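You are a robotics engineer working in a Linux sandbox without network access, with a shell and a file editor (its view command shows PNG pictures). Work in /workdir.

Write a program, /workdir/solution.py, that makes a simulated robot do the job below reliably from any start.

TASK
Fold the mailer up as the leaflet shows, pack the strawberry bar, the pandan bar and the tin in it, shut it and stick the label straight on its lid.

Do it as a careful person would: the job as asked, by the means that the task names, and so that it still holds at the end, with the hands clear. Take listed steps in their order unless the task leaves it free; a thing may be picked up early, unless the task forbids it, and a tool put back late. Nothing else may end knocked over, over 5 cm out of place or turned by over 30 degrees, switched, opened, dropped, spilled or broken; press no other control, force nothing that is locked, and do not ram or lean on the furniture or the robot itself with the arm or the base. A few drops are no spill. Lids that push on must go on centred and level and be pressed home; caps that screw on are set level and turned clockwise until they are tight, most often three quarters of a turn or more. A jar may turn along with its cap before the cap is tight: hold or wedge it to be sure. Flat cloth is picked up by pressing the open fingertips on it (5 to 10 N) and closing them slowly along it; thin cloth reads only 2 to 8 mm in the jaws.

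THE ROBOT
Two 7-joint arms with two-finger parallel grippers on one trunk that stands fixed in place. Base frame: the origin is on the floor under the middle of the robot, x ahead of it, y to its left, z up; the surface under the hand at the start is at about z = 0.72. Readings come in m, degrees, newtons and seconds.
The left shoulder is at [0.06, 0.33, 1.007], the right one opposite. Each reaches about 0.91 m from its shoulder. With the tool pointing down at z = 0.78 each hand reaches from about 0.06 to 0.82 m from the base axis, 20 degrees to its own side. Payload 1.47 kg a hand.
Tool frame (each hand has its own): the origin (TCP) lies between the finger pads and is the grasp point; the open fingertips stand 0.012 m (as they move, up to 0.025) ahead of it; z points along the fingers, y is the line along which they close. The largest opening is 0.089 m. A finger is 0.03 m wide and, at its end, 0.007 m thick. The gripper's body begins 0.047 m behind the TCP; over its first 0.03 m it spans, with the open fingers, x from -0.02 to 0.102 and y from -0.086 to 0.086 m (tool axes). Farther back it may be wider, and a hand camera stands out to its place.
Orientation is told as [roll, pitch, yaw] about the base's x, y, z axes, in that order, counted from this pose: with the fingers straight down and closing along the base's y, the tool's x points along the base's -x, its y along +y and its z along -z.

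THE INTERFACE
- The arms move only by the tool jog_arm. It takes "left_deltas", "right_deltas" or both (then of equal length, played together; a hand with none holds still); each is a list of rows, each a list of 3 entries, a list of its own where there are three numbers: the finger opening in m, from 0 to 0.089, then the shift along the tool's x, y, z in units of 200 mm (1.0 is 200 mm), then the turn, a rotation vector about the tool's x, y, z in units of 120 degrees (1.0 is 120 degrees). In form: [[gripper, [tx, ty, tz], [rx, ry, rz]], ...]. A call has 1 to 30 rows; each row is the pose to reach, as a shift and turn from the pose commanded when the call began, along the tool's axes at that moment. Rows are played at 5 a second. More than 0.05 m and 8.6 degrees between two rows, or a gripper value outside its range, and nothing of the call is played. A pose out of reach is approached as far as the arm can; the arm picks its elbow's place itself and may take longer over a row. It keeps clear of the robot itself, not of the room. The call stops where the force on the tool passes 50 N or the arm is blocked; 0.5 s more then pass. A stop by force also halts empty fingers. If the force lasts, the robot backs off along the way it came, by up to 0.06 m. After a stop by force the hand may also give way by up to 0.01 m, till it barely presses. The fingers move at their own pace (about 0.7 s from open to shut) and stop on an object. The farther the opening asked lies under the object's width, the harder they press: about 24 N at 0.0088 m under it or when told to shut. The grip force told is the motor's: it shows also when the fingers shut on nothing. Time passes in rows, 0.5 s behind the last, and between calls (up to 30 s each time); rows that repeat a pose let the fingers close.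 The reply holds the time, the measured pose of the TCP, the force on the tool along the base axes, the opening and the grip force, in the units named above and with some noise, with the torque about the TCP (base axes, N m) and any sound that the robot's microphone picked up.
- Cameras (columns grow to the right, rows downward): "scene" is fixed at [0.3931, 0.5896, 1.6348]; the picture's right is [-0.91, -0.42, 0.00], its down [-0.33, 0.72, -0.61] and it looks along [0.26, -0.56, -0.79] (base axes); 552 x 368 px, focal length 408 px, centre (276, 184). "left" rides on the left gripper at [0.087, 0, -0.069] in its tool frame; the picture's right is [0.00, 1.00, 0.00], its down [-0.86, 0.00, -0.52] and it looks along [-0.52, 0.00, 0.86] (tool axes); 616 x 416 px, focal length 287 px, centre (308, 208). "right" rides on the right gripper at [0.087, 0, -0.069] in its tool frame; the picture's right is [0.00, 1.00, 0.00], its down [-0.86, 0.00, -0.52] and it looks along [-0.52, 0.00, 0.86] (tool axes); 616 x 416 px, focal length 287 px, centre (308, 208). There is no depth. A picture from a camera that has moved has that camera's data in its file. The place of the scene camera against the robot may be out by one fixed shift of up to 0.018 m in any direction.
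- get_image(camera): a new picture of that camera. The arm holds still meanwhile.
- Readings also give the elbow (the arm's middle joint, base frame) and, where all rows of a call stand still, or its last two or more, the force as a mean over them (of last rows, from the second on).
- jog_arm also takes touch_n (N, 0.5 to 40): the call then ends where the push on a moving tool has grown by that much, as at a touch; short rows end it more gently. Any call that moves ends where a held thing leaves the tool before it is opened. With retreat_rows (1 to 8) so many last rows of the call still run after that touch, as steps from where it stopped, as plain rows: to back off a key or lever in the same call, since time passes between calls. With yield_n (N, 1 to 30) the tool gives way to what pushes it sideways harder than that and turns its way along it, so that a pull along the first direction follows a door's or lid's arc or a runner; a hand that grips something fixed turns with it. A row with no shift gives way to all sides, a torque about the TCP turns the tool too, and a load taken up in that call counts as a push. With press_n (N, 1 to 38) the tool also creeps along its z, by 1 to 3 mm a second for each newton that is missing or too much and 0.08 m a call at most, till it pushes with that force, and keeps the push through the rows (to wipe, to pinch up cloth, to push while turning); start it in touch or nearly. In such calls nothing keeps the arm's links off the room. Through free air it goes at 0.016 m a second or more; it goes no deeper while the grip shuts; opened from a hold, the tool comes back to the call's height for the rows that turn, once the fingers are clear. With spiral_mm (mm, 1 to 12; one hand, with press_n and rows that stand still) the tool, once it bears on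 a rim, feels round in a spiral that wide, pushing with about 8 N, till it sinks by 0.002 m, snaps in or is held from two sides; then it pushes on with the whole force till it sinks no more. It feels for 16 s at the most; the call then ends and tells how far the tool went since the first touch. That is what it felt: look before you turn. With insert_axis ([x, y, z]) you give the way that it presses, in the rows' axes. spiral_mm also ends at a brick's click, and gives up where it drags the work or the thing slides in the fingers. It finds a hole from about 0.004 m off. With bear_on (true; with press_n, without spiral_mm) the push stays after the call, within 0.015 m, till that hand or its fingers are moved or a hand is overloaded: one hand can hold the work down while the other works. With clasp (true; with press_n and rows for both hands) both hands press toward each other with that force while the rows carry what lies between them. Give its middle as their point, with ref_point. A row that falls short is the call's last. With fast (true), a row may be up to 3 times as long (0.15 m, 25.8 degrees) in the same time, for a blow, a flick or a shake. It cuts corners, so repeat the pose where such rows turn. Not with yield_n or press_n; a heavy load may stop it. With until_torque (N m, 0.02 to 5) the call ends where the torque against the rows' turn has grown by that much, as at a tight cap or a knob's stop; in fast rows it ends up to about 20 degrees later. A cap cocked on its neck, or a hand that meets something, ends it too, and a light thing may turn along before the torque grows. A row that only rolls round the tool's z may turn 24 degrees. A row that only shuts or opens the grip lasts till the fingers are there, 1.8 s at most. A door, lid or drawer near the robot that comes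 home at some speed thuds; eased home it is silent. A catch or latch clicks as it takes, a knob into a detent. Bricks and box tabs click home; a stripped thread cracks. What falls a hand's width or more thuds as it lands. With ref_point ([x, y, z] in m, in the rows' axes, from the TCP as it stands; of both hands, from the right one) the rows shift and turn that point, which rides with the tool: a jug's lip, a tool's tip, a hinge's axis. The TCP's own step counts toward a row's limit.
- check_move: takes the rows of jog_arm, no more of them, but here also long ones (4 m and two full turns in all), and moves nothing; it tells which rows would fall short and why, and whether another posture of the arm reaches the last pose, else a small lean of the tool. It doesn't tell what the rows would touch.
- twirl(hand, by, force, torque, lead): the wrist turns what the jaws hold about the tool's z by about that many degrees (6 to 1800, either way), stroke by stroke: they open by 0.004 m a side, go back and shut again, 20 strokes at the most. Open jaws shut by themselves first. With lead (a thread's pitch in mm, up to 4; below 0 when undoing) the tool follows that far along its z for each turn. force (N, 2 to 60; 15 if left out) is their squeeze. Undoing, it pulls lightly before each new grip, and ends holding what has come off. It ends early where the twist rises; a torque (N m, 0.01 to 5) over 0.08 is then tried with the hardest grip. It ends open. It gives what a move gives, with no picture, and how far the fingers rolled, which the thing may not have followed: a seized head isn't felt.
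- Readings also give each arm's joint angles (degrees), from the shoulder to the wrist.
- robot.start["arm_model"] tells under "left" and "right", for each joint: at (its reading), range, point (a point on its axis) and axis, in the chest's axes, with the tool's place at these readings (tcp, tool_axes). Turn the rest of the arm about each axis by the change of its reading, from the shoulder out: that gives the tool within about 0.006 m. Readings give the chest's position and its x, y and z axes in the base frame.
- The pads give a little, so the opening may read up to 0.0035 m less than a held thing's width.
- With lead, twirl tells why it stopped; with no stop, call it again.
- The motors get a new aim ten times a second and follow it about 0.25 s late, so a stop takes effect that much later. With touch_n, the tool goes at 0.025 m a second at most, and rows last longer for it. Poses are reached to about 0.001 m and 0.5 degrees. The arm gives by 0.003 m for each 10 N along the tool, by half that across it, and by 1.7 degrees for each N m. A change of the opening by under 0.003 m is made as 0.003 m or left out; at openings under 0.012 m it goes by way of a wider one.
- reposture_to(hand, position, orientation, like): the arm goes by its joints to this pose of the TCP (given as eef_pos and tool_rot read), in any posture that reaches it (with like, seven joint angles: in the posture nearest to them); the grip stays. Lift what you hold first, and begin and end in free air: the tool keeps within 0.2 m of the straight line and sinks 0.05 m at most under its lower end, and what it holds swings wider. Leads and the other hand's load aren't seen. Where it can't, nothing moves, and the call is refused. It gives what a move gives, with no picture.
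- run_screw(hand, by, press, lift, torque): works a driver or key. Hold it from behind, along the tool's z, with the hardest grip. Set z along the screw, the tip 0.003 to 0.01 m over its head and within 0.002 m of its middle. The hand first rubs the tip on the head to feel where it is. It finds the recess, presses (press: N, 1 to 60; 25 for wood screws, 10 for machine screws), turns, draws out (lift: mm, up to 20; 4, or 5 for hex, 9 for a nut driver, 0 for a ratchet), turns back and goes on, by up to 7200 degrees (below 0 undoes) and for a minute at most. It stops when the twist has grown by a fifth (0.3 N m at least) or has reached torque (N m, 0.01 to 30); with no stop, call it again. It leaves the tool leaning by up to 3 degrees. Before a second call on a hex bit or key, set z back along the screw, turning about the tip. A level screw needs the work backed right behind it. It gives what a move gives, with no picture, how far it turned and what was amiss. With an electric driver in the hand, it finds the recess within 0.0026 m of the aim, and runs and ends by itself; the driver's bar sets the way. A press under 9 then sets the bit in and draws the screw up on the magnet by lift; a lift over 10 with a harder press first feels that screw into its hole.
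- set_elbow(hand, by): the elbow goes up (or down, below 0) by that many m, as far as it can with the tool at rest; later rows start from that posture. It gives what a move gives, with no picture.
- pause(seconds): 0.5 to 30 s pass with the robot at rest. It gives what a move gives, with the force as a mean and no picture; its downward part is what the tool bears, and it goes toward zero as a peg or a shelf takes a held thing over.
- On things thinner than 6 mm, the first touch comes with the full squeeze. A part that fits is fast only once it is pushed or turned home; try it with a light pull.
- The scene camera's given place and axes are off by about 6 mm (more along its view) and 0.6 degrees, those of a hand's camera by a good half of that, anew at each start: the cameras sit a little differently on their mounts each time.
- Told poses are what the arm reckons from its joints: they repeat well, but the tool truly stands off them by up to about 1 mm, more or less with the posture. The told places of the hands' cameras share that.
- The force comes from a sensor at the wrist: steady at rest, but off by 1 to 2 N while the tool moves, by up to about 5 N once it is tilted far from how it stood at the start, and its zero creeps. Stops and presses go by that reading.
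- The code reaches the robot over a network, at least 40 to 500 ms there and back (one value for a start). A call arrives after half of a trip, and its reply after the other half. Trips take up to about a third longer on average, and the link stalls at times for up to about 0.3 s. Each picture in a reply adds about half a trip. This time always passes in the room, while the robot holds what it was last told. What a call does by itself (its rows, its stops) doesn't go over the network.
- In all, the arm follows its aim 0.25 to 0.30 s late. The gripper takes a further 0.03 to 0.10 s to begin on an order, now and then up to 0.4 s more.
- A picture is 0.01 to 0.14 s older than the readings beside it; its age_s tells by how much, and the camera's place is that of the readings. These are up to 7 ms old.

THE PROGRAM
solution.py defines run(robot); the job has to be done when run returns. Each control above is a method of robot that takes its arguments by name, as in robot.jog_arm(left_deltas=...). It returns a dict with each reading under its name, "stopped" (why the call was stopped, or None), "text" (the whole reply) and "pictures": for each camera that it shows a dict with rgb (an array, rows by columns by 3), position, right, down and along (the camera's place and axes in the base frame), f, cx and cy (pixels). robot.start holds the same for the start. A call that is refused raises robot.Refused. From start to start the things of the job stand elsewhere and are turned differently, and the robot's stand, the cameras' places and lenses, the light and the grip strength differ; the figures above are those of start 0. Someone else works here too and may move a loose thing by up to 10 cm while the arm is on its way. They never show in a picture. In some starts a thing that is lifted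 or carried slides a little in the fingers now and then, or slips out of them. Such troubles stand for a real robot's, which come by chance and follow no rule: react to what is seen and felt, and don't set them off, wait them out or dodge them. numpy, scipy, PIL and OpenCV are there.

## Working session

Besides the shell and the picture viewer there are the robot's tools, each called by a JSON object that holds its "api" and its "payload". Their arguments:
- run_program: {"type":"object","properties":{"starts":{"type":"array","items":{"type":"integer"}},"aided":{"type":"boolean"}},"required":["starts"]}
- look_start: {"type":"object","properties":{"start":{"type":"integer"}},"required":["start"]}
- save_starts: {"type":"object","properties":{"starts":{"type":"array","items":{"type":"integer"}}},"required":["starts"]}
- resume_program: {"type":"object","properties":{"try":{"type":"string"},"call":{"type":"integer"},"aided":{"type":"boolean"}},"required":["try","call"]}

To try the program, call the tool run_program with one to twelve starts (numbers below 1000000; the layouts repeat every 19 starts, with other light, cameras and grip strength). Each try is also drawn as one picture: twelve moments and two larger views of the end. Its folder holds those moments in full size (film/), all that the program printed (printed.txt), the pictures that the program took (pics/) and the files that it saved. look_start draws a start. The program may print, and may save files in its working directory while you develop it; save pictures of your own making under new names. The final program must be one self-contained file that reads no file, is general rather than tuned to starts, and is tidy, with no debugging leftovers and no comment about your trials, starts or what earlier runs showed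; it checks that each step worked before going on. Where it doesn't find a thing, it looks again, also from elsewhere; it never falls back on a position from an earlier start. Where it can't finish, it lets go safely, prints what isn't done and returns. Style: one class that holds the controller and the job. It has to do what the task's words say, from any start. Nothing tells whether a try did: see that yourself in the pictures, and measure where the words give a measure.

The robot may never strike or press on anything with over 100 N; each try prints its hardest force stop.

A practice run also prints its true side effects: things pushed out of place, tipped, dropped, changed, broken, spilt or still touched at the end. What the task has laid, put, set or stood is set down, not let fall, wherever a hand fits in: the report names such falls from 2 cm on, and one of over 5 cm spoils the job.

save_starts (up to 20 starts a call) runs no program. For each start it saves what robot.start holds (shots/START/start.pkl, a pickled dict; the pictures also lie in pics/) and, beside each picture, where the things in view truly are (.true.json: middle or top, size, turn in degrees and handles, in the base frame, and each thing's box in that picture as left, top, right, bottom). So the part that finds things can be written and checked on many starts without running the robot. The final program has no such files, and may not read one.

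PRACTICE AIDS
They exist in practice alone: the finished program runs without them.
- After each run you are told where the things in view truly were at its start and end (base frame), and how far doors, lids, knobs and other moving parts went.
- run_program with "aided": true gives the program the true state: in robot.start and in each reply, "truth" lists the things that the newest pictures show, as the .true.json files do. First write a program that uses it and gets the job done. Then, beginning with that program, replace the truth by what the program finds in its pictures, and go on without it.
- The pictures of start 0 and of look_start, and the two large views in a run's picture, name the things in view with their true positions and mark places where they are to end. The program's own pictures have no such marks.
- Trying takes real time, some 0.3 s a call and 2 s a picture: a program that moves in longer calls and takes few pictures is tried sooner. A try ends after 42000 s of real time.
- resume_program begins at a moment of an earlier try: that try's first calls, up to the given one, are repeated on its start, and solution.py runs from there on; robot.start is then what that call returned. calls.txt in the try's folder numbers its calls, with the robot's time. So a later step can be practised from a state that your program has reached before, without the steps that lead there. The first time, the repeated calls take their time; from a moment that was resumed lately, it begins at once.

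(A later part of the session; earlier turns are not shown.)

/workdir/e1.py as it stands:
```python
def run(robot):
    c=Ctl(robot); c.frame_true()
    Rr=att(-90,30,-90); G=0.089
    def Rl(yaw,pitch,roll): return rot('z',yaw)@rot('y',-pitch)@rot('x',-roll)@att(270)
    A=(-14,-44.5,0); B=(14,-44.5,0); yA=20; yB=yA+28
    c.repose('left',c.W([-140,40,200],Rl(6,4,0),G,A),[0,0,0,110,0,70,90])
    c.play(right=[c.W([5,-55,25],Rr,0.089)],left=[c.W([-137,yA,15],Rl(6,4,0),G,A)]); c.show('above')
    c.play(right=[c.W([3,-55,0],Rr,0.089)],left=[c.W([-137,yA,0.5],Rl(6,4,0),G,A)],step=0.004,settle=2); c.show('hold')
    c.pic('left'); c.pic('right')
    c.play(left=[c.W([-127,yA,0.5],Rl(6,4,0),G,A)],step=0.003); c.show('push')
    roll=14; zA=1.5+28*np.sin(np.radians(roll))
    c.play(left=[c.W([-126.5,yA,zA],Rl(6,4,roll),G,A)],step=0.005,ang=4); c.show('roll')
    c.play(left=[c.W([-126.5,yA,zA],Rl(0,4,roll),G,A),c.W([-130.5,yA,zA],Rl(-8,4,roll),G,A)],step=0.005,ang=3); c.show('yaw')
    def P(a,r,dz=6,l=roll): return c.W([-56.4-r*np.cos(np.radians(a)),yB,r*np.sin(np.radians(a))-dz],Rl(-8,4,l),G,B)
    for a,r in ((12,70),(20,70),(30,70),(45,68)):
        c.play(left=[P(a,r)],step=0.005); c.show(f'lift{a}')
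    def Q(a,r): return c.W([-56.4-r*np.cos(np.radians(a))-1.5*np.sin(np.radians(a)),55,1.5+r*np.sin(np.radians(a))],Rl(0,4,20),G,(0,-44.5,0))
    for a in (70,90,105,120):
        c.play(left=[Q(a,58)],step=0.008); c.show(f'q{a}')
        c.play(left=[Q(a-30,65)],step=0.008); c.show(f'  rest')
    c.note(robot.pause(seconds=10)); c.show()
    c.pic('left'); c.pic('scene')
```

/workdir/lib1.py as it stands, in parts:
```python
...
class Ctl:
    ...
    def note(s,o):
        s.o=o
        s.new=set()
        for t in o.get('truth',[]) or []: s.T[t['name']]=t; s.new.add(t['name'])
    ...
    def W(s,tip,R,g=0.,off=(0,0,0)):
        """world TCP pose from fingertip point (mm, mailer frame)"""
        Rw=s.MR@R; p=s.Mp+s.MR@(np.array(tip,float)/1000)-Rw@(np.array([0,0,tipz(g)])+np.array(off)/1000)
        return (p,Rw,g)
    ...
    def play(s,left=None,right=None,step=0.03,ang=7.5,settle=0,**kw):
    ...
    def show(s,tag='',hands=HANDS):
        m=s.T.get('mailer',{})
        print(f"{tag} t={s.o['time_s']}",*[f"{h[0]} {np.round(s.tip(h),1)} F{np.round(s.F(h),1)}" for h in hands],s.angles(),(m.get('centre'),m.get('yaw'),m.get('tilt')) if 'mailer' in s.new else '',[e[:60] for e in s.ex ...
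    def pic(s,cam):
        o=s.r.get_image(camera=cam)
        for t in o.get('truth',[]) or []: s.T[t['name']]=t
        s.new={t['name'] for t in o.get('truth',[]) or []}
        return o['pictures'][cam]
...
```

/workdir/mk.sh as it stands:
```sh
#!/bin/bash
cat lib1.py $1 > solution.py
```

{"api": "run_program", "payload": {"starts": [8], "aided": true}}

```text
start 8: the program ran to its end; ended at 46 s after 23 calls; force stops 0; side effects: mailer is still touched; picture: runs/015_start8/film.png
truly, at the start (base frame, m): mailer middle [0.415, 0.062, 0.721], turned -90.0 degrees; strawberry bar middle [0.591, -0.286, 0.735], turned 170.0 degrees; mailer inside top [0.419, 0.062, 0.723], turned -90.0 degrees; pandan bar middle [0.58, -0.359, 0.735], turned 173.0 degrees; tin middle [0.479, -0.305, 0.738], turned 172.0 degrees; label middle [0.549, 0.342, 0.795], turned -88.0 degrees; mailer left back ear middle [0.508, 0.177, 0.721], turned to 0.0 degrees (shut 90.0, open 0.0); mailer left lid wing middle [0.601, 0.171, 0.721], turned to 0.0 degrees (shut 90.0, open 0.0); mailer back wall middle [0.509, 0.061, 0.721], turned to -0.0 degrees (shut 90.0, open 0.0); mailer left outer wall middle [0.415, 0.193, 0.721], turned to -0.0 degrees (shut 90.0, open 0.0); mailer left wall top middle [0.416, 0.234, 0.721], turned to 0.0 degrees (shut 90.0, open 0.0); mailer lid middle [0.601, 0.061, 0.721], turned to -0.0 degrees (shut 90.0, open 0.0); label feeder middle [0.586, 0.343, 0.757], turned -88.0 degrees; mailer left inner wall middle [0.416, 0.274, 0.721], turned to 0.0 degrees (shut 90.0, open 0.0); mailer left front ear middle [0.323, 0.178, 0.721], turned to -0.0 degrees (shut 90.0, open 0.0); mailer tuck flap middle [0.69, 0.06, 0.721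], turned to -0.0 degrees (shut 90.0, open 0.0)
truly, at the end (base frame, m): mailer middle [0.433, 0.062, 0.721], turned -99.0 degrees; strawberry bar middle [0.591, -0.286, 0.735], turned 170.0 degrees; mailer inside top [0.437, 0.061, 0.723], turned -99.0 degrees; pandan bar middle [0.58, -0.359, 0.735], turned 173.0 degrees; label middle [0.549, 0.342, 0.795], turned -88.0 degrees; mailer right outer wall middle [0.413, -0.067, 0.722], turned to 0.0 degrees (shut 90.0, open 0.0); mailer front wall middle [0.342, 0.076, 0.731], turned to 15.3 degrees (shut 90.0, open 0.0); mailer left front ear middle [0.36, 0.19, 0.731], turned to 0.0 degrees (shut 90.0, open 0.0); mailer right front ear middle [0.325, -0.038, 0.731], turned to 0.0 degrees (shut 90.0, open 0.0); mailer right back ear middle [0.507, -0.066, 0.722], turned to 0.0 degrees (shut 90.0, open 0.0); mailer right wall top middle [0.407, -0.108, 0.722], turned to -0.0 degrees (shut 90.0, open 0.0); mailer back wall middle [0.526, 0.048, 0.722], turned to 0.0 degrees (shut 90.0, open 0.0); mailer left outer wall middle [0.453, 0.191, 0.722], turned to 0.0 degrees (shut 90.0, open 0.0); mailer left wall top middle [0.459, 0.232, 0.722], turned to 0.0 degrees (shut 90.0, open 0.0); mailer right inner wall middle [0.401, -0.148, 0.722], turned to -0.0 degrees (shut 90.0, open 0.0); mailer left back ear middle [0.542, 0.162, 0.722], turned to 0.0 degrees (shut 90.0, open 0.0)
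truly, parts that move: mailer left back ear turns from 90 (shut) to 0 (open) degrees: 0 at the start, 0 to 0 on the way, 0 at the end; mailer left lid wing turns from 90 (shut) to 0 (open) degrees: 0 at the start, 0 to 0 on the way, 0 at the end; mailer back wall turns from 90 (shut) to 0 (open) degrees: -0 at the start, -0 to -0 on the way, 0 at the end; mailer left outer wall turns from 90 (shut) to 0 (open) degrees: -0 at the start, -0 to -0 on the way, 0 at the end; mailer left wall top turns from 90 (shut) to 0 (open) degrees: 0 at the start, 0 to 0 on the way, 0 at the end; mailer lid turns from 90 (shut) to 0 (open) degrees: -0 at the start, -0 to -0 on the way, -0 at the end; mailer left inner wall turns from 90 (shut) to 0 (open) degrees: 0 at the start, 0 to 0 on the way, 0 at the end; mailer left front ear turns from 90 (shut) to 0 (open) degrees: -0 at the start, -0 to -0 on the way, 0 at the end
 17.9] F[-0.1 -0.1  0.2] r [  5.3 -54.9  24.4] F[ 0.  -0.5 -0.3] {} ([0.415, 0.062, 0.721], -90.0, 0) 
hold t=12.1 l [-94.5  38.7   3.9] F[0.  0.2 0. ] r [  4.9 -54.3  10. ] F[-4.7 -3.7 22.2] {} ([0.415, 0.062, 0.721], -90.0, 0) 
push t=13.7 l [-88.1  39.    3.2] F[-6.7  0.8  3.3] r [  5.4 -54.2  10. ] F[-3.3 -3.2 21.4] {} ([0.415, 0.062, 0.721], -90.0, 0) 
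roll t=15.1 l [-87.1  38.2   6.5] F[-6.   1.   4.1] r [  5.5 -54.3   9.8] F[-3.2 -3.  21.3] {'front': 4.9} ([0.416, 0.062, 0.721], -91.0, 0) 
yaw t=16.7 l [-87.5  28.1   7.1] F[-4.4  1.4 -1.3] r [  6.  -54.1   9.8] F[-1.6 -2.2 20. ] {'front': 5.1} ([0.416, 0.062, 0.721], -91.0, 0) 
lift12 t=17.8 l [-85.4  29.   14.4] F[-3.3  0.4 -2.1] r [  6.5 -53.8   9.9] F[-1.  -1.7 19.9] {'front': 10.5} ([0.417, 0.062, 0.721], -91.0, 0) 
lift20 t=18.8 l [-83.1  29.2  23.3] F[-4.6  0.6 -2.4] r [  6.7 -53.7   9.9] F[-0.9 -1.7 19.9] {'front': 17.1} ([0.417, 0.062, 0.721], -91.0, 0) 
lift30 t=20.0 l [-78.9  29.2  33.5] F[-5.8  1.3 -1.1] r [  6.7 -53.6   9.8] F[-0.7 -1.4 19.7] {'front': 25.7} ([0.418, 0.062, 0.721], -91.0, 0) 
lift45 t=21.5 l [-66.6  30.   47.5] F[-7.2  3.9  2.2] r [  6.9 -53.4   9.6] F[ 0.4 -0.5 18. ] {'front': 37.8} ([0.421, 0.062, 0.721], -93.0, 0) 
q70 t=23.3 l [-32.5  54.6  59.2] F[-0.2  0.7 -0.2] r [  8.2 -52.9   9.1] F[ 2.4  0.8 14.6] {'front': 15.3} ([0.433, 0.062, 0.721], -99.0, 0) 
  rest t=24.9 l [-63.   55.   46.2] F[-0.1  0.8 -0.2] r [  8.2 -52.9   9.1] F[ 2.6  1.  14.5] {'front': 15.3} ([0.433, 0.062, 0.721], -99.0, 0) 
q90 t=26.9 l [-13.4  55.   62.5] F[ 0.   0.5 -0.1] r [  8.1 -53.    9.1] F[ 2.5  0.9 14.7] {'front': 15.3} ([0.433, 0.062, 0.721], -99.0, 0) 
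  rest t=28.5 l [-45.7  55.   61. ] F[ 0.   0.6 -0.1] r [  8.1 -53.    9.1] F[ 2.7  1.  14.4] {'front': 15.3} ([0.433, 0.062, 0.721], -99.0, 0) 
q105 t=30.4 l [ 1.2 54.9 60.3] F[-0.1  0.6 -0.1] r [  8.1 -53.    9.1] F[ 2.6  0.9 14.6] {'front': 15.3} ([0.433, 0.062, 0.721], -99.0, 0) 
  rest t=32.0 l [-30.9  55.1  67.1] F[0.  0.5 0. ] r [  8.1 -53.    9.1] F[ 2.2  0.9 15.1] {'front': 15.3} ([0.433, 0.062, 0.721], -99.0, 0) 
q120 t=33.8 l [15.3 54.6 54.1] F[ 0.1  0.7 -0.3] r [  8.  -53.    9.1] F[ 2.3  0.6 14.6] {'front': 15.3} ([0.433, 0.062, 0.721], -99.0, 0) 
  rest t=35.4 l [-13.8  55.5  69.3] F[-0.1  0.7  0. ] r [  8.1 -53.    9.1] F[ 2.7  0.8 14.4] {'front': 15.3} ([0.433, 0.062, 0.721], -99.0, 0) 
 t=45.9 l [-13.5  55.5  69.3] F[0.  0.6 0. ] r [  8.  -53.    9.1] F[ 2.4  0.8 14.6] {'front': 15.3} ([0.433, 0.062, 0.721], -99.0, 0)
```

```bash
cd /workdir; python3 - <<'E'
s=open('e1.py').read()
i=s.index("    for a,r in ((12,70)")
s=s[:i]+'''    c.play(left=[P(a,r) for a,r in ((12,71),(20,71),(30,72),(45,73))],step=0.008); c.show('lift45')
    c.play(left=[P(a,r) for a,r in ((55,74),(65,74),(75,74))],step=0.008); c.show('lift75')
    def Q(a,r): return c.W([-56.4-r*np.cos(np.radians(a))-1.5*np.sin(np.radians(a)),50,1.5+r*np.sin(np.radians(a))],Rl(0,4,20),G,(0,-44.5,0))
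    c.play(left=[P(45,80)],step=0.008); c.show('rest')
    c.play(left=[c.W([-110,50,40],Rl(0,4,20),G,(0,-44.5,0))],step=0.008); c.show('rest')
    for a in (90,105,120):
        c.play(left=[Q(b,58) for b in range(a-30,a+1,10)],step=0.008); c.show(f'q{a}')
        c.play(left=[Q(a-35,58)],step=0.008); c.show(f'  rest')
    c.note(robot.pause(seconds=20)); c.show()
    c.pic('left'); c.pic('scene')
'''
open('e1.py','w').write(s)
E
./mk.sh e1.py
```

```text
(no output)
```

{"api": "run_program", "payload": {"starts": [8], "aided": true}}

```text
start 8: the program ran to its end; ended at 58 s after 21 calls; force stops 0; side effects: mailer is still touched; picture: runs/016_start8/film.png
truly, at the start (base frame, m): mailer middle [0.415, 0.062, 0.721], turned -90.0 degrees; strawberry bar middle [0.591, -0.286, 0.735], turned 170.0 degrees; mailer inside top [0.419, 0.062, 0.723], turned -90.0 degrees; pandan bar middle [0.58, -0.359, 0.735], turned 173.0 degrees; tin middle [0.479, -0.305, 0.738], turned 172.0 degrees; label middle [0.549, 0.342, 0.795], turned -88.0 degrees; mailer left back ear middle [0.508, 0.177, 0.721], turned to 0.0 degrees (shut 90.0, open 0.0); mailer left lid wing middle [0.601, 0.171, 0.721], turned to 0.0 degrees (shut 90.0, open 0.0); mailer back wall middle [0.509, 0.061, 0.721], turned to -0.0 degrees (shut 90.0, open 0.0); mailer left outer wall middle [0.415, 0.193, 0.721], turned to -0.0 degrees (shut 90.0, open 0.0); mailer left wall top middle [0.416, 0.234, 0.721], turned to 0.0 degrees (shut 90.0, open 0.0); mailer lid middle [0.601, 0.061, 0.721], turned to -0.0 degrees (shut 90.0, open 0.0); label feeder middle [0.586, 0.343, 0.757], turned -88.0 degrees; mailer left inner wall middle [0.416, 0.274, 0.721], turned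 to 0.0 degrees (shut 90.0, open 0.0); mailer left front ear middle [0.323, 0.178, 0.721], turned to -0.0 degrees (shut 90.0, open 0.0); mailer tuck flap middle [0.69, 0.06, 0.721], turned to -0.0 degrees (shut 90.0, open 0.0)
truly, at the end (base frame, m): mailer middle [0.417, 0.063, 0.721], turned -91.0 degrees; strawberry bar middle [0.591, -0.286, 0.735], turned 170.0 degrees; mailer inside top [0.421, 0.062, 0.723], turned -91.0 degrees; pandan bar middle [0.58, -0.359, 0.735], turned 173.0 degrees; label middle [0.549, 0.342, 0.795], turned -88.0 degrees; mailer right outer wall middle [0.415, -0.068, 0.721], turned to 0.0 degrees (shut 90.0, open 0.0); mailer front wall middle [0.327, 0.064, 0.739], turned to 27.2 degrees (shut 90.0, open 0.0); mailer right back ear middle [0.508, -0.054, 0.722], turned to 0.0 degrees (shut 90.0, open 0.0); mailer left front ear middle [0.331, 0.179, 0.738], turned to 0.0 degrees (shut 90.0, open 0.0); mailer left outer wall middle [0.419, 0.194, 0.721], turned to -0.0 degrees (shut 90.0, open 0.0); mailer back wall middle [0.511, 0.061, 0.721], turned to 0.0 degrees (shut 90.0, open 0.0); mailer right front ear middle [0.326, -0.051, 0.738], turned to -0.8 degrees (shut 90.0, open 0.0); mailer right wall top middle [0.414, -0.109, 0.721], turned to -0.0 degrees (shut 90.0, open 0.0); mailer left wall top middle [0.42, 0.234, 0.721], turned to 0.0 degrees (shut 90.0, open 0.0); mailer left back ear middle [0.512, 0.176, 0.722], turned to 0.0 degrees (shut 90.0, open 0.0); mailer right inner wall middle [0.413, -0.15, 0.721], turned to -0.0 degrees (shut 90.0, open 0.0)
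truly, parts that move: mailer left back ear turns from 90 (shut) to 0 (open) degrees: 0 at the start, 0 to 0 on the way, 0 at the end; mailer left lid wing turns from 90 (shut) to 0 (open) degrees: 0 at the start, 0 to 0 on the way, 0 at the end; mailer back wall turns from 90 (shut) to 0 (open) degrees: -0 at the start, -0 to -0 on the way, 0 at the end; mailer left outer wall turns from 90 (shut) to 0 (open) degrees: -0 at the start, -0 to -0 on the way, -0 at the end; mailer left wall top turns from 90 (shut) to 0 (open) degrees: 0 at the start, 0 to 0 on the way, 0 at the end; mailer lid turns from 90 (shut) to 0 (open) degrees: -0 at the start, -0 to -0 on the way, -0 at the end; mailer left inner wall turns from 90 (shut) to 0 (open) degrees: 0 at the start, 0 to 0 on the way, 0 at the end; mailer left front ear turns from 90 (shut) to 0 (open) degrees: -0 at the start, -0 to -0 on the way, 0 at the end
  11.  57. 127.] 0.0 [13.3, -30.7, 25.7, 148.9, 12.1, 56.7, 125.9] []
above t=10.4 l [-95.2  38.5  17.9] F[-0.1  0.1  0.2] r [  4.7 -54.3  24.5] F[ 0.2 -0.3 -0.4] {} ([0.415, 0.062, 0.721], -90.0, 0) 
hold t=12.8 l [-94.5  39.2   3.6] F[0.  0.2 0.2] r [  4.6 -53.6   9.9] F[-5.3 -4.1 22.4] {} ([0.415, 0.062, 0.721], -90.0, 0) 
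push t=14.4 l [-88.4  38.9   3.1] F[-6.8  0.9  4. ] r [  5.  -53.6  10. ] F[-3.7 -3.4 22.2] {} ([0.415, 0.062, 0.721], -90.0, 0) 
roll t=15.9 l [-86.6  38.6   7.2] F[-4.1 -0.2 -1. ] r [  5.5 -53.6   9.8] F[-2.7 -2.9 21.6] {'front': 5.3} ([0.416, 0.062, 0.721], -91.0, 0) 
yaw t=17.6 l [-87.2  28.4   7.2] F[-4.3  2.3 -0.6] r [  5.6 -53.6   9.8] F[-2.5 -2.5 21.3] {'front': 5.2} ([0.416, 0.062, 0.721], -91.0, 0) 
lift45 t=19.8 l [-68.7  29.   51.5] F[-4.5  1.3 -0.5] r [  5.9 -53.3   9.8] F[-1.9 -2.3 21. ] {'front': 41.6} ([0.417, 0.062, 0.721], -91.0, 0) 
lift75 t=21.6 l [-36.5  28.1  71.6] F[-5.2  0.1  2.2] r [  6.  -53.2   9.8] F[-1.6 -1.9 20.8] {'front': 71.7, 'Rfrontear': -0.7} ([0.417, 0.062, 0.721], -91.0, 0) 
rest t=23.4 l [-71.3  28.2  57.3] F[-0.1  0.5  0. ] r [  6.  -53.2   9.8] F[-1.6 -1.8 20.6] {'front': 33.7, 'Rfrontear': -0.8} ([0.417, 0.062, 0.721], -91.0, 0) 
rest t=24.8 l [-66.2  50.3  43.5] F[0.2 0.8 0.2] r [  6.  -53.2   9.8] F[-1.5 -1.7 20.8] {'front': 27.3, 'Rfrontear': -0.8} ([0.417, 0.062, 0.721], -91.0, 0) 
q90 t=27.4 l [-14.   50.   62.8] F[-0.2  0.6  0. ] r [  6.  -53.2   9.8] F[-1.6 -2.  20.8] {'front': 27.2, 'Rfrontear': -0.8} ([0.417, 0.062, 0.721], -91.0, 0) 
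  rest t=29.0 l [-46.8  50.4  52. ] F[-0.1  0.7  0. ] r [  6.  -53.2   9.8] F[-1.5 -1.9 20.7] {'front': 27.2, 'Rfrontear': -0.8} ([0.417, 0.062, 0.721], -91.0, 0) 
q105 t=31.5 l [ 1.8 49.9 60.5] F[-0.3  0.6 -0.1] r [  6.  -53.2   9.8] F[-1.5 -1.8 20.8] {'front': 27.2, 'Rfrontear': -0.8} ([0.417, 0.062, 0.721], -91.0, 0) 
  rest t=33.1 l [-33.8  49.8  59.5] F[ 0.   0.6 -0.1] r [  6.2 -52.8   9.8] F[-1.6 -1.9 21. ] {'front': 27.2, 'Rfrontear': -0.8} ([0.417, 0.062, 0.721], -91.0, 0) 
q120 t=35.5 l [15.6 49.9 54.9] F[-0.1  0.6  0. ] r [  6.2 -52.8   9.8] F[-1.5 -1.7 20.6] {'front': 27.2, 'Rfrontear': -0.8} ([0.417, 0.062, 0.721], -91.0, 0) 
  rest t=37.1 l [-19.5  50.6  62.2] F[ 0.   0.7 -0.2] r [  6.2 -52.8   9.8] F[-1.5 -1.3 20.7] {'front': 27.2, 'Rfrontear': -0.8} ([0.417, 0.062, 0.721], -91.0, 0) 
 t=57.6 l [-19.3  50.3  62.2] F[-0.1  0.7 -0.2] r [  6.1 -52.8   9.9] F[-1.4 -1.7 20.7] {'front': 27.2, 'Rfrontear': -0.8} ([0.417, 0.063, 0.721], -91.0, 0)
```

```bash
cd /workdir && ls && cat lib1.py && cat e1.py && cat mk.sh
```

```text
e1.py
kin.py
lib0.py
lib1.py
mk.sh
pics
runs
shots
solution.py
start0
tools_geo.py
tools_list.py
up.py
v
vis.py
import numpy as np
from scipy.spatial.transform import Rotation as Rot
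def rodr(a,t):
    K=np.array([[0,-a[2],a[1]],[a[2],0,-a[0]],[-a[1],a[0],0]]); return np.eye(3)+np.sin(t)*K+(1-np.cos(t))*K@K
class Arm:
    def __init__(s,start,h):
        m=start['arm_model'][h]; c=np.array(start['chest position'])
        s.at=np.radians(m['at']); s.lim=np.radians(m['range']); s.pt=np.array(m['point'])+c
        s.ax=np.array(m['axis']); s.ax/=np.linalg.norm(s.ax,axis=1)[:,None]
        s.tcp=np.array(m['tcp'])+c; s.R=Rot.from_matrix(np.array(m['tool_axes']).T).as_matrix()
    def fk(s,q):
        R=np.eye(3); t=np.zeros(3); P=[];A=[]
        for i in range(7):
            P.append(R@s.pt[i]+t); A.append(R@s.ax[i])
            Q=rodr(s.ax[i],q[i]-s.at[i]); t=t+R@(s.pt[i]-Q@s.pt[i]); R=R@Q
        return R@s.tcp+t,R@s.R,np.array(P),np.array(A)
    def ik(s,p,R,q,rest=None,n=60):
        q=np.array(q,float)
        for _ in range(n):
            x,Q,P,A=s.fk(q)
            e=np.r_[p-x,0.3*Rot.from_matrix(R@Q.T).as_rotvec()]
            J=np.vstack([np.cross(A,x-P).T,0.3*A.T])
            Ji=J.T@np.linalg.inv(J@J.T+1e-4*np.eye(6)); d=Ji@e
            if rest is not None: d+=(np.eye(7)-np.linalg.pinv(J)@J)@(0.3*(rest-q))
            m=np.abs(d).max()
            q=np.clip(q+d*min(1,0.3/max(m,1e-9)),s.lim[:,0]+0.02,s.lim[:,1]-0.02)
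            if m<1e-4: break
        x,Q,_,_=s.fk(q)
        return q,np.linalg.norm(p-x)+0.3*Rot.from_matrix(R@Q.T).magnitude()
import numpy as np, cv2
from scipy.spatial.transform import Rotation as Rot
R0=np.diag([-1.,1.,-1.])
HANDS=('left','right'); np.set_printoptions(suppress=True)
def rot(axis,deg):
    a={'x':[1,0,0],'y':[0,1,0],'z':[0,0,1]}[axis] if isinstance(axis,str) else np.array(axis)/np.linalg.norm(axis)
    return Rot.from_rotvec(np.array(a,float)*deg,degrees=True).as_matrix()
def rpy(r,p,y): return Rot.from_euler('xyz',[r,p,y],degrees=True).as_matrix()@R0
def tipz(g): return -0.0299+np.sqrt(0.055**2-(g/2-0.009)**2)
def att(yaw,lean=0,toward=0):
    """fingers down, yawed; the wrist leans by lean toward the compass direction toward"""
    t=np.radians(toward)
    return rot([-np.sin(t),np.cos(t),0],lean)@rot('z',yaw)@R0
class Ctl:
    def __init__(s,robot):
        s.r=robot; s.o=robot.start
        s.p={};s.R={};s.g={}
        for h in HANDS:
            s.sync(h); s.g[h]=min(0.089,robot.start[h+'_grip_width']+0.0003)
        s.T={}; s.note(robot.start)
        s.MR=np.eye(3); s.Mp=np.zeros(3)
    def note(s,o):
        s.o=o
        s.new=set()
        for t in o.get('truth',[]) or []: s.T[t['name']]=t; s.new.add(t['name'])
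    def frame(s,x,y,yaw): s.MR=rot('z',yaw); s.Mp=np.array([x,y,0.72])
    def frame_true(s):
        m=s.T['mailer']; s.frame(*m['centre'][:2],(m['yaw']+180)%180-90)
    def sync(s,h):
        s.p[h]=np.array(s.o[h+'_eef_pos']); s.R[h]=rpy(*s.o[h+'_tool_rot'])
    def W(s,tip,R,g=0.,off=(0,0,0)):
        """world TCP pose from fingertip point (mm, mailer frame)"""
        Rw=s.MR@R; p=s.Mp+s.MR@(np.array(tip,float)/1000)-Rw@(np.array([0,0,tipz(g)])+np.array(off)/1000)
        return (p,Rw,g)
    def tip(s,h):
        R=rpy(*s.o[h+'_tool_rot']); p=np.array(s.o[h+'_eef_pos'])+R@[0,0,tipz(s.o[h+'_grip_width'])]
        return s.MR.T@(p-s.Mp)*1000
    def F(s,h): return s.MR.T@np.array(s.o[h+'_contact_force'])
    def play(s,left=None,right=None,step=0.03,ang=7.5,settle=0,**kw):
        W={h:list(w) for h,w in (('left',left),('right',right)) if w}
        n=max(len(w) for w in W.values())
        for w in W.values(): w+= [w[-1]]*(n-len(w))
        cur={h:(s.p[h],s.R[h],s.g[h]) for h in W}; rows={h:[] for h in W}
        for i in range(n):
            k=1
            for h in W:
                p,R,g=W[h][i]
                k=max(k,np.ceil(np.linalg.norm(p-cur[h][0])/step-1e-6),np.ceil(Rot.from_matrix(cur[h][1].T@R).magnitude()*57.3/ang-1e-3))
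            for h in W:
                p,R,g=W[h][i]; w=Rot.from_matrix(cur[h][1].T@R).as_rotvec()
                for j in range(1,int(k)+1):
                    rows[h].append((cur[h][0]+(p-cur[h][0])*j/k,cur[h][1]@Rot.from_rotvec(w*j/k).as_matrix(),g))
                cur[h]=W[h][i]
        for h in W: rows[h]+=[rows[h][-1]]*settle
        N=len(next(iter(rows.values()))); per=int(np.ceil(N/np.ceil(N/22)))
        for a in range(0,N,per):
            args={}
            for h in W:
                args[h+'_deltas']=[[float(g),(s.R[h].T@(p-s.p[h])/0.2).tolist(),(Rot.from_matrix(s.R[h].T@R).as_rotvec(degrees=True)/120).tolist()] for p,R,g in rows[h][a:a+per]]
            o=s.r.jog_arm(**args,**kw); s.note(o)
            for h in W: s.p[h],s.R[h],s.g[h]=rows[h][a:a+per][-1]
            bad=False
            for h in W:
                e=np.linalg.norm(np.array(o[h+'_eef_pos'])-s.p[h]); ea=Rot.from_matrix(rpy(*o[h+'_tool_rot']).T@s.R[h]).magnitude()*57.3
                if o['stopped'] or 'press_n' in kw or e>0.012 or ea>5:
                    if not('touch_n' in kw or 'press_n' in kw): print('!! off',h,round(e*1000,1),round(ea,1),o['stopped'],s.extra(o))
                    s.sync(h); bad=True
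            if bad: break
        return o
    def extra(s,o):
        return [l for l in o['text'].split('\n') if not l.startswith(('left_','right_','chest','time_s')) and 'joints allow' not in l]
    def angles(s):
        A={n[7:].replace(' wall','').replace('left ','L').replace('right ','R').replace(' ',''):s.T[n]['now'] for n in sorted(s.new) if 'now' in s.T[n] and abs(s.T[n]['now'])>0.6}
        return A
    def show(s,tag='',hands=HANDS):
        m=s.T.get('mailer',{})
        print(f"{tag} t={s.o['time_s']}",*[f"{h[0]} {np.round(s.tip(h),1)} F{np.round(s.F(h),1)}" for h in hands],s.angles(),(m.get('centre'),m.get('yaw'),m.get('tilt')) if 'mailer' in s.new else '',[e[:60] for e in s.extra(s.o)] or '')
    def pic(s,cam):
        o=s.r.get_image(camera=cam)
        for t in o.get('truth',[]) or []: s.T[t['name']]=t
        s.new={t['name'] for t in o.get('truth',[]) or []}
        return o['pictures'][cam]
    def repose(s,h,pose,like):
        if not hasattr(s,'arm'): s.arm={k:Arm(s.r.start,k) for k in HANDS}
        p,R,g=pose
        q,e=s.arm[h].ik(p,R,np.radians(like),np.radians(like))
        o=s.r.reposture_to(hand=h,position=p.tolist(),orientation=Rot.from_matrix(R@R0).as_euler('xyz',degrees=True).tolist(),like=np.degrees(q).tolist())
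        s.note(o); s.p[h]=p; s.R[h]=R
        print('repose',h,np.round(np.degrees(q)),round(e,4),o[h+'_joint angles'],s.extra(o))
def run(robot):
    c=Ctl(robot); c.frame_true()
    Rr=att(-90,30,-90); G=0.089
    def Rl(yaw,pitch,roll): return rot('z',yaw)@rot('y',-pitch)@rot('x',-roll)@att(270)
    A=(-14,-44.5,0); B=(14,-44.5,0); yA=20; yB=yA+28
    c.repose('left',c.W([-140,40,200],Rl(6,4,0),G,A),[0,0,0,110,0,70,90])
    c.play(right=[c.W([5,-55,25],Rr,0.089)],left=[c.W([-137,yA,15],Rl(6,4,0),G,A)]); c.show('above')
    c.play(right=[c.W([3,-55,0],Rr,0.089)],left=[c.W([-137,yA,0.5],Rl(6,4,0),G,A)],step=0.004,settle=2); c.show('hold')
    c.pic('left'); c.pic('right')
    c.play(left=[c.W([-127,yA,0.5],Rl(6,4,0),G,A)],step=0.003); c.show('push')
    roll=14; zA=1.5+28*np.sin(np.radians(roll))
    c.play(left=[c.W([-126.5,yA,zA],Rl(6,4,roll),G,A)],step=0.005,ang=4); c.show('roll')
    c.play(left=[c.W([-126.5,yA,zA],Rl(0,4,roll),G,A),c.W([-130.5,yA,zA],Rl(-8,4,roll),G,A)],step=0.005,ang=3); c.show('yaw')
    def P(a,r,dz=6,l=roll): return c.W([-56.4-r*np.cos(np.radians(a)),yB,r*np.sin(np.radians(a))-dz],Rl(-8,4,l),G,B)
    c.play(left=[P(a,r) for a,r in ((12,71),(20,71),(30,72),(45,73))],step=0.008); c.show('lift45')
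    c.play(left=[P(a,r) for a,r in ((55,74),(65,74),(75,74))],step=0.008); c.show('lift75')
    def Q(a,r): return c.W([-56.4-r*np.cos(np.radians(a))-1.5*np.sin(np.radians(a)),50,1.5+r*np.sin(np.radians(a))],Rl(0,4,20),G,(0,-44.5,0))
    c.play(left=[P(45,80)],step=0.008); c.show('rest')
    c.play(left=[c.W([-110,50,40],Rl(0,4,20),G,(0,-44.5,0))],step=0.008); c.show('rest')
    for a in (90,105,120):
        c.play(left=[Q(b,58) for b in range(a-30,a+1,10)],step=0.008); c.show(f'q{a}')
        c.play(left=[Q(a-35,58)],step=0.008); c.show(f'  rest')
    c.note(robot.pause(seconds=20)); c.show()
    c.pic('left'); c.pic('scene')
#!/bin/bash
cat lib1.py $1 > solution.py
```

```bash
cd /workdir && cat vis.py up.py && ls runs && ls shots/8 shots/8/pics && cat shots/8/pics/000_scene.true.json | head -c 3000
```

```text
import json,numpy as np,cv2
from PIL import Image
def load(f):
    d=json.load(open(f[:-4]+'.json')); d={k:(np.array(v) if isinstance(v,list) else v) for k,v in d.items()}
    d['rgb']=np.array(Image.open(f).convert('RGB')); return d
def proj(p,X):
    D=np.asarray(X,float)-p['position']; z=D@p['along']
    return np.stack([p['cx']+p['f']*(D@p['right'])/z,p['cy']+p['f']*(D@p['down'])/z],-1)
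def rect(p,o,ex,ey,us,vs):
    U,V=np.meshgrid(us,vs); X=np.array(o)+U[...,None]*np.array(ex)+V[...,None]*np.array(ey)
    q=proj(p,X).astype(np.float32)-0.5
    return cv2.remap(p['rgb'],q[...,0],q[...,1],cv2.INTER_CUBIC)
def grid(im,us,vs,step=0.01):
    im=im.copy(); ov=im.copy()
    for ax,a in enumerate((us,vs)):
        for t in np.arange(np.ceil(min(a)/step),np.floor(max(a)/step)+1):
            i=int(np.argmin(abs(a-t*step))); col=(255,255,0) if t%5==0 else (0,255,255)
            if ax==0:
                cv2.line(ov,(i,0),(i,im.shape[0]),col,1)
                if t%5==0: cv2.putText(im,str(int(round(t*step*1000))),(i+2,12),0,0.45,(255,0,0),1);cv2.putText(ov,str(int(round(t*step*1000))),(i+2,12),0,0.45,(255,0,0),1)
            else:
                cv2.line(ov,(0,i),(im.shape[1],i),col,1)
                if t%5==0: cv2.putText(im,str(int(round(t*step*1000))),(2,i-2),0,0.45,(255,0,0),1);cv2.putText(ov,str(int(round(t*step*1000))),(2,i-2),0,0.45,(255,0,0),1)
    return cv2.addWeighted(im,0.75,ov,0.25,0)
import sys
from PIL import Image
# usage: up.py out scale cols rot files...
out=sys.argv[1]; sc=float(sys.argv[2]); cols=int(sys.argv[3]); rot=int(sys.argv[4]); fs=sys.argv[5:]
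from PIL import ImageDraw
ims=[Image.open(f).convert('RGB').rotate(rot,expand=True) for f in fs]
ims=[i.resize((int(i.width*sc),int(i.height*sc)),Image.LANCZOS) for i in ims]
w=max(i.width for i in ims); h=max(i.height for i in ims)
W=Image.new('RGB',(w*min(cols,len(ims)),h*((len(ims)+cols-1)//cols)))
for j,i in enumerate(ims):
    ImageDraw.Draw(i).text((3,3),fs[j].split('/')[-1],fill=(255,255,0))
    W.paste(i,(w*(j%cols),h*(j//cols)))
W.save(out)
002_start0
003_start8
004_start8
005_start8
006_start8
007_start8
008_start8
009_start8
010_start8
011_start1
012_start1
013_start8
014_start8
015_start8
016_start8
shots/8:
pics
start.pkl

shots/8/pics:
000_left.json
000_left.png
000_left.true.json
000_right.json
000_right.png
000_right.true.json
000_scene.json
000_scene.png
000_scene.true.json
{"time_s": 0.0, "things": [{"name": "mailer", "centre": [0.415, 0.062, 0.721], "size": [0.186, 0.113, 0.003], "yaw": -90.0, "tilt": 0, "foot_top_z": [0.72, 0.723], "box": [312, 209, 388, 276]}, {"name": "strawberry bar", "centre": [0.591, -0.286, 0.735], "size": [0.099, 0.042, 0.018], "yaw": 170.0, "tilt": 0, "foot_top_z": [0.726, 0.744], "box": [311, 136, 347, 156]}, {"name": "mailer inside", "top": [0.419, 0.062, 0.723], "size": [0.142, 0.086], "yaw": -90.0}, {"name": "pandan bar", "centre": [0.58, -0.359, 0.735], "size": [0.099, 0.042, 0.018], "yaw": 173.0, "tilt": 0, "foot_top_z": [0.726, 0.744], "box": [322, 126, 358, 145]}, {"name": "tin", "centre": [0.479, -0.305, 0.738], "size": [0.052, 0.052, 0.025], "yaw": 172.0, "tilt": 0, "foot_top_z": [0.726, 0.751], "box": [359, 142, 379, 158]}, {"name": "label", "centre": [0.549, 0.342, 0.795], "size": [0.1, 0.092, 0.0], "yaw": -88.0, "tilt": 0, "foot_top_z": [0.794, 0.796], "box": [195, 255, 269, 310]}, {"name": "mailer left back ear",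 "centre": [0.508, 0.177, 0.721], "handles": [[0.504, 0.196, 0.721]], "moves": "turns", "axis": [1.0, -0.01, 0.0], "pivot": [0.51, 0.151, 0.721], "now": 0.0, "shut_open": [90.0, 0.0], "box": [275, 247, 311, 273]}, {"name": "mailer left lid wing", "centre": [0.601, 0.171, 0.721], "handles": [[0.612, 0.201, 0.721]], "moves": "turns", "axis": [1.0, -0.01, 0.0], "pivot": [0.6, 0.143, 0.721], "now": 0.0, "shut_open": [90.0, 0.0], "box": [233, 231, 279, 257]}, {"name": "mailer back wall", "centre": [0.509, 0.061, 0.721], "moves": "turns", "axis": [-0.01, -1.0, 0.0], "pivot": [0.471, 0.062, 0.721], "now": -0.0, "shut_open": [90.0, 0.0], "box": [279, 201, 340, 258]}, {"name": "mailer left outer wall", "centre": [0.415, 0.193, 0.721], "moves": "turns", "axis": [1.0, -0.01, 0.0], "pivot": [0.415, 0.155, 0.721], "now": -0.0, "shut_open": [90.0, 0.0], "box": [297, 258, 365, 302]}, {"name": "mailer left wall top", "centre": [0.416, 0.234, 0.721], "moves": "turns", "axis": [1.0, -0.01, 0.0], "pivot": [0.416, 0.23, 0.721], "now": 0.0, "shut_open": [90.0, 0.0], "box": [298, 283, 352, 303]}, {"name": "mailer lid", "centre": [0.601, 0.061, 0.721], "moves": "turns", "axis": [-0.01, -1.0, 0.0], "pivot": [0.546, 0.061, 0.721], "now": -0.0, "shut_open": [90.0, 0.0], "box": [235, 192, 309, 245]}, {"name": "label feeder", "centre": [0.586, 0.343, 0.757], "size": [0.12, 0.118, 0.075], "yaw": -88.0, "tilt": 0, "foot_top_z": [0.72, 0.795], "box": [168, 246, 254, 336]}, {"name": "mailer left inner wall", "centre": [0.416, 0.274, 0.721], "handles": [[0.416, 0.303, 0.721]], "moves": "turns", "axis": [1.0, -0.01, 0.0], "pivot": [0.416, 0.237, 0.721], "now": 0.0, "shut_open": [90.0, 0.0], "box": [283, 285, 351, 333]}, {"name": "mailer left front ear", "centre": [0.323, 0.178, 0.721], "handles": [[0.327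, 0.197, 0.721]], "moves": "turns", "axis": [1.0, -0.01, 0.0], "pivot": [0.32, 0.152, 0.721], "now": -0.0, "shut_open": [90.0, 0.0], "box": [360, 274, 402, 302]}, {"name": "mailer tuck flap", "centre"
```

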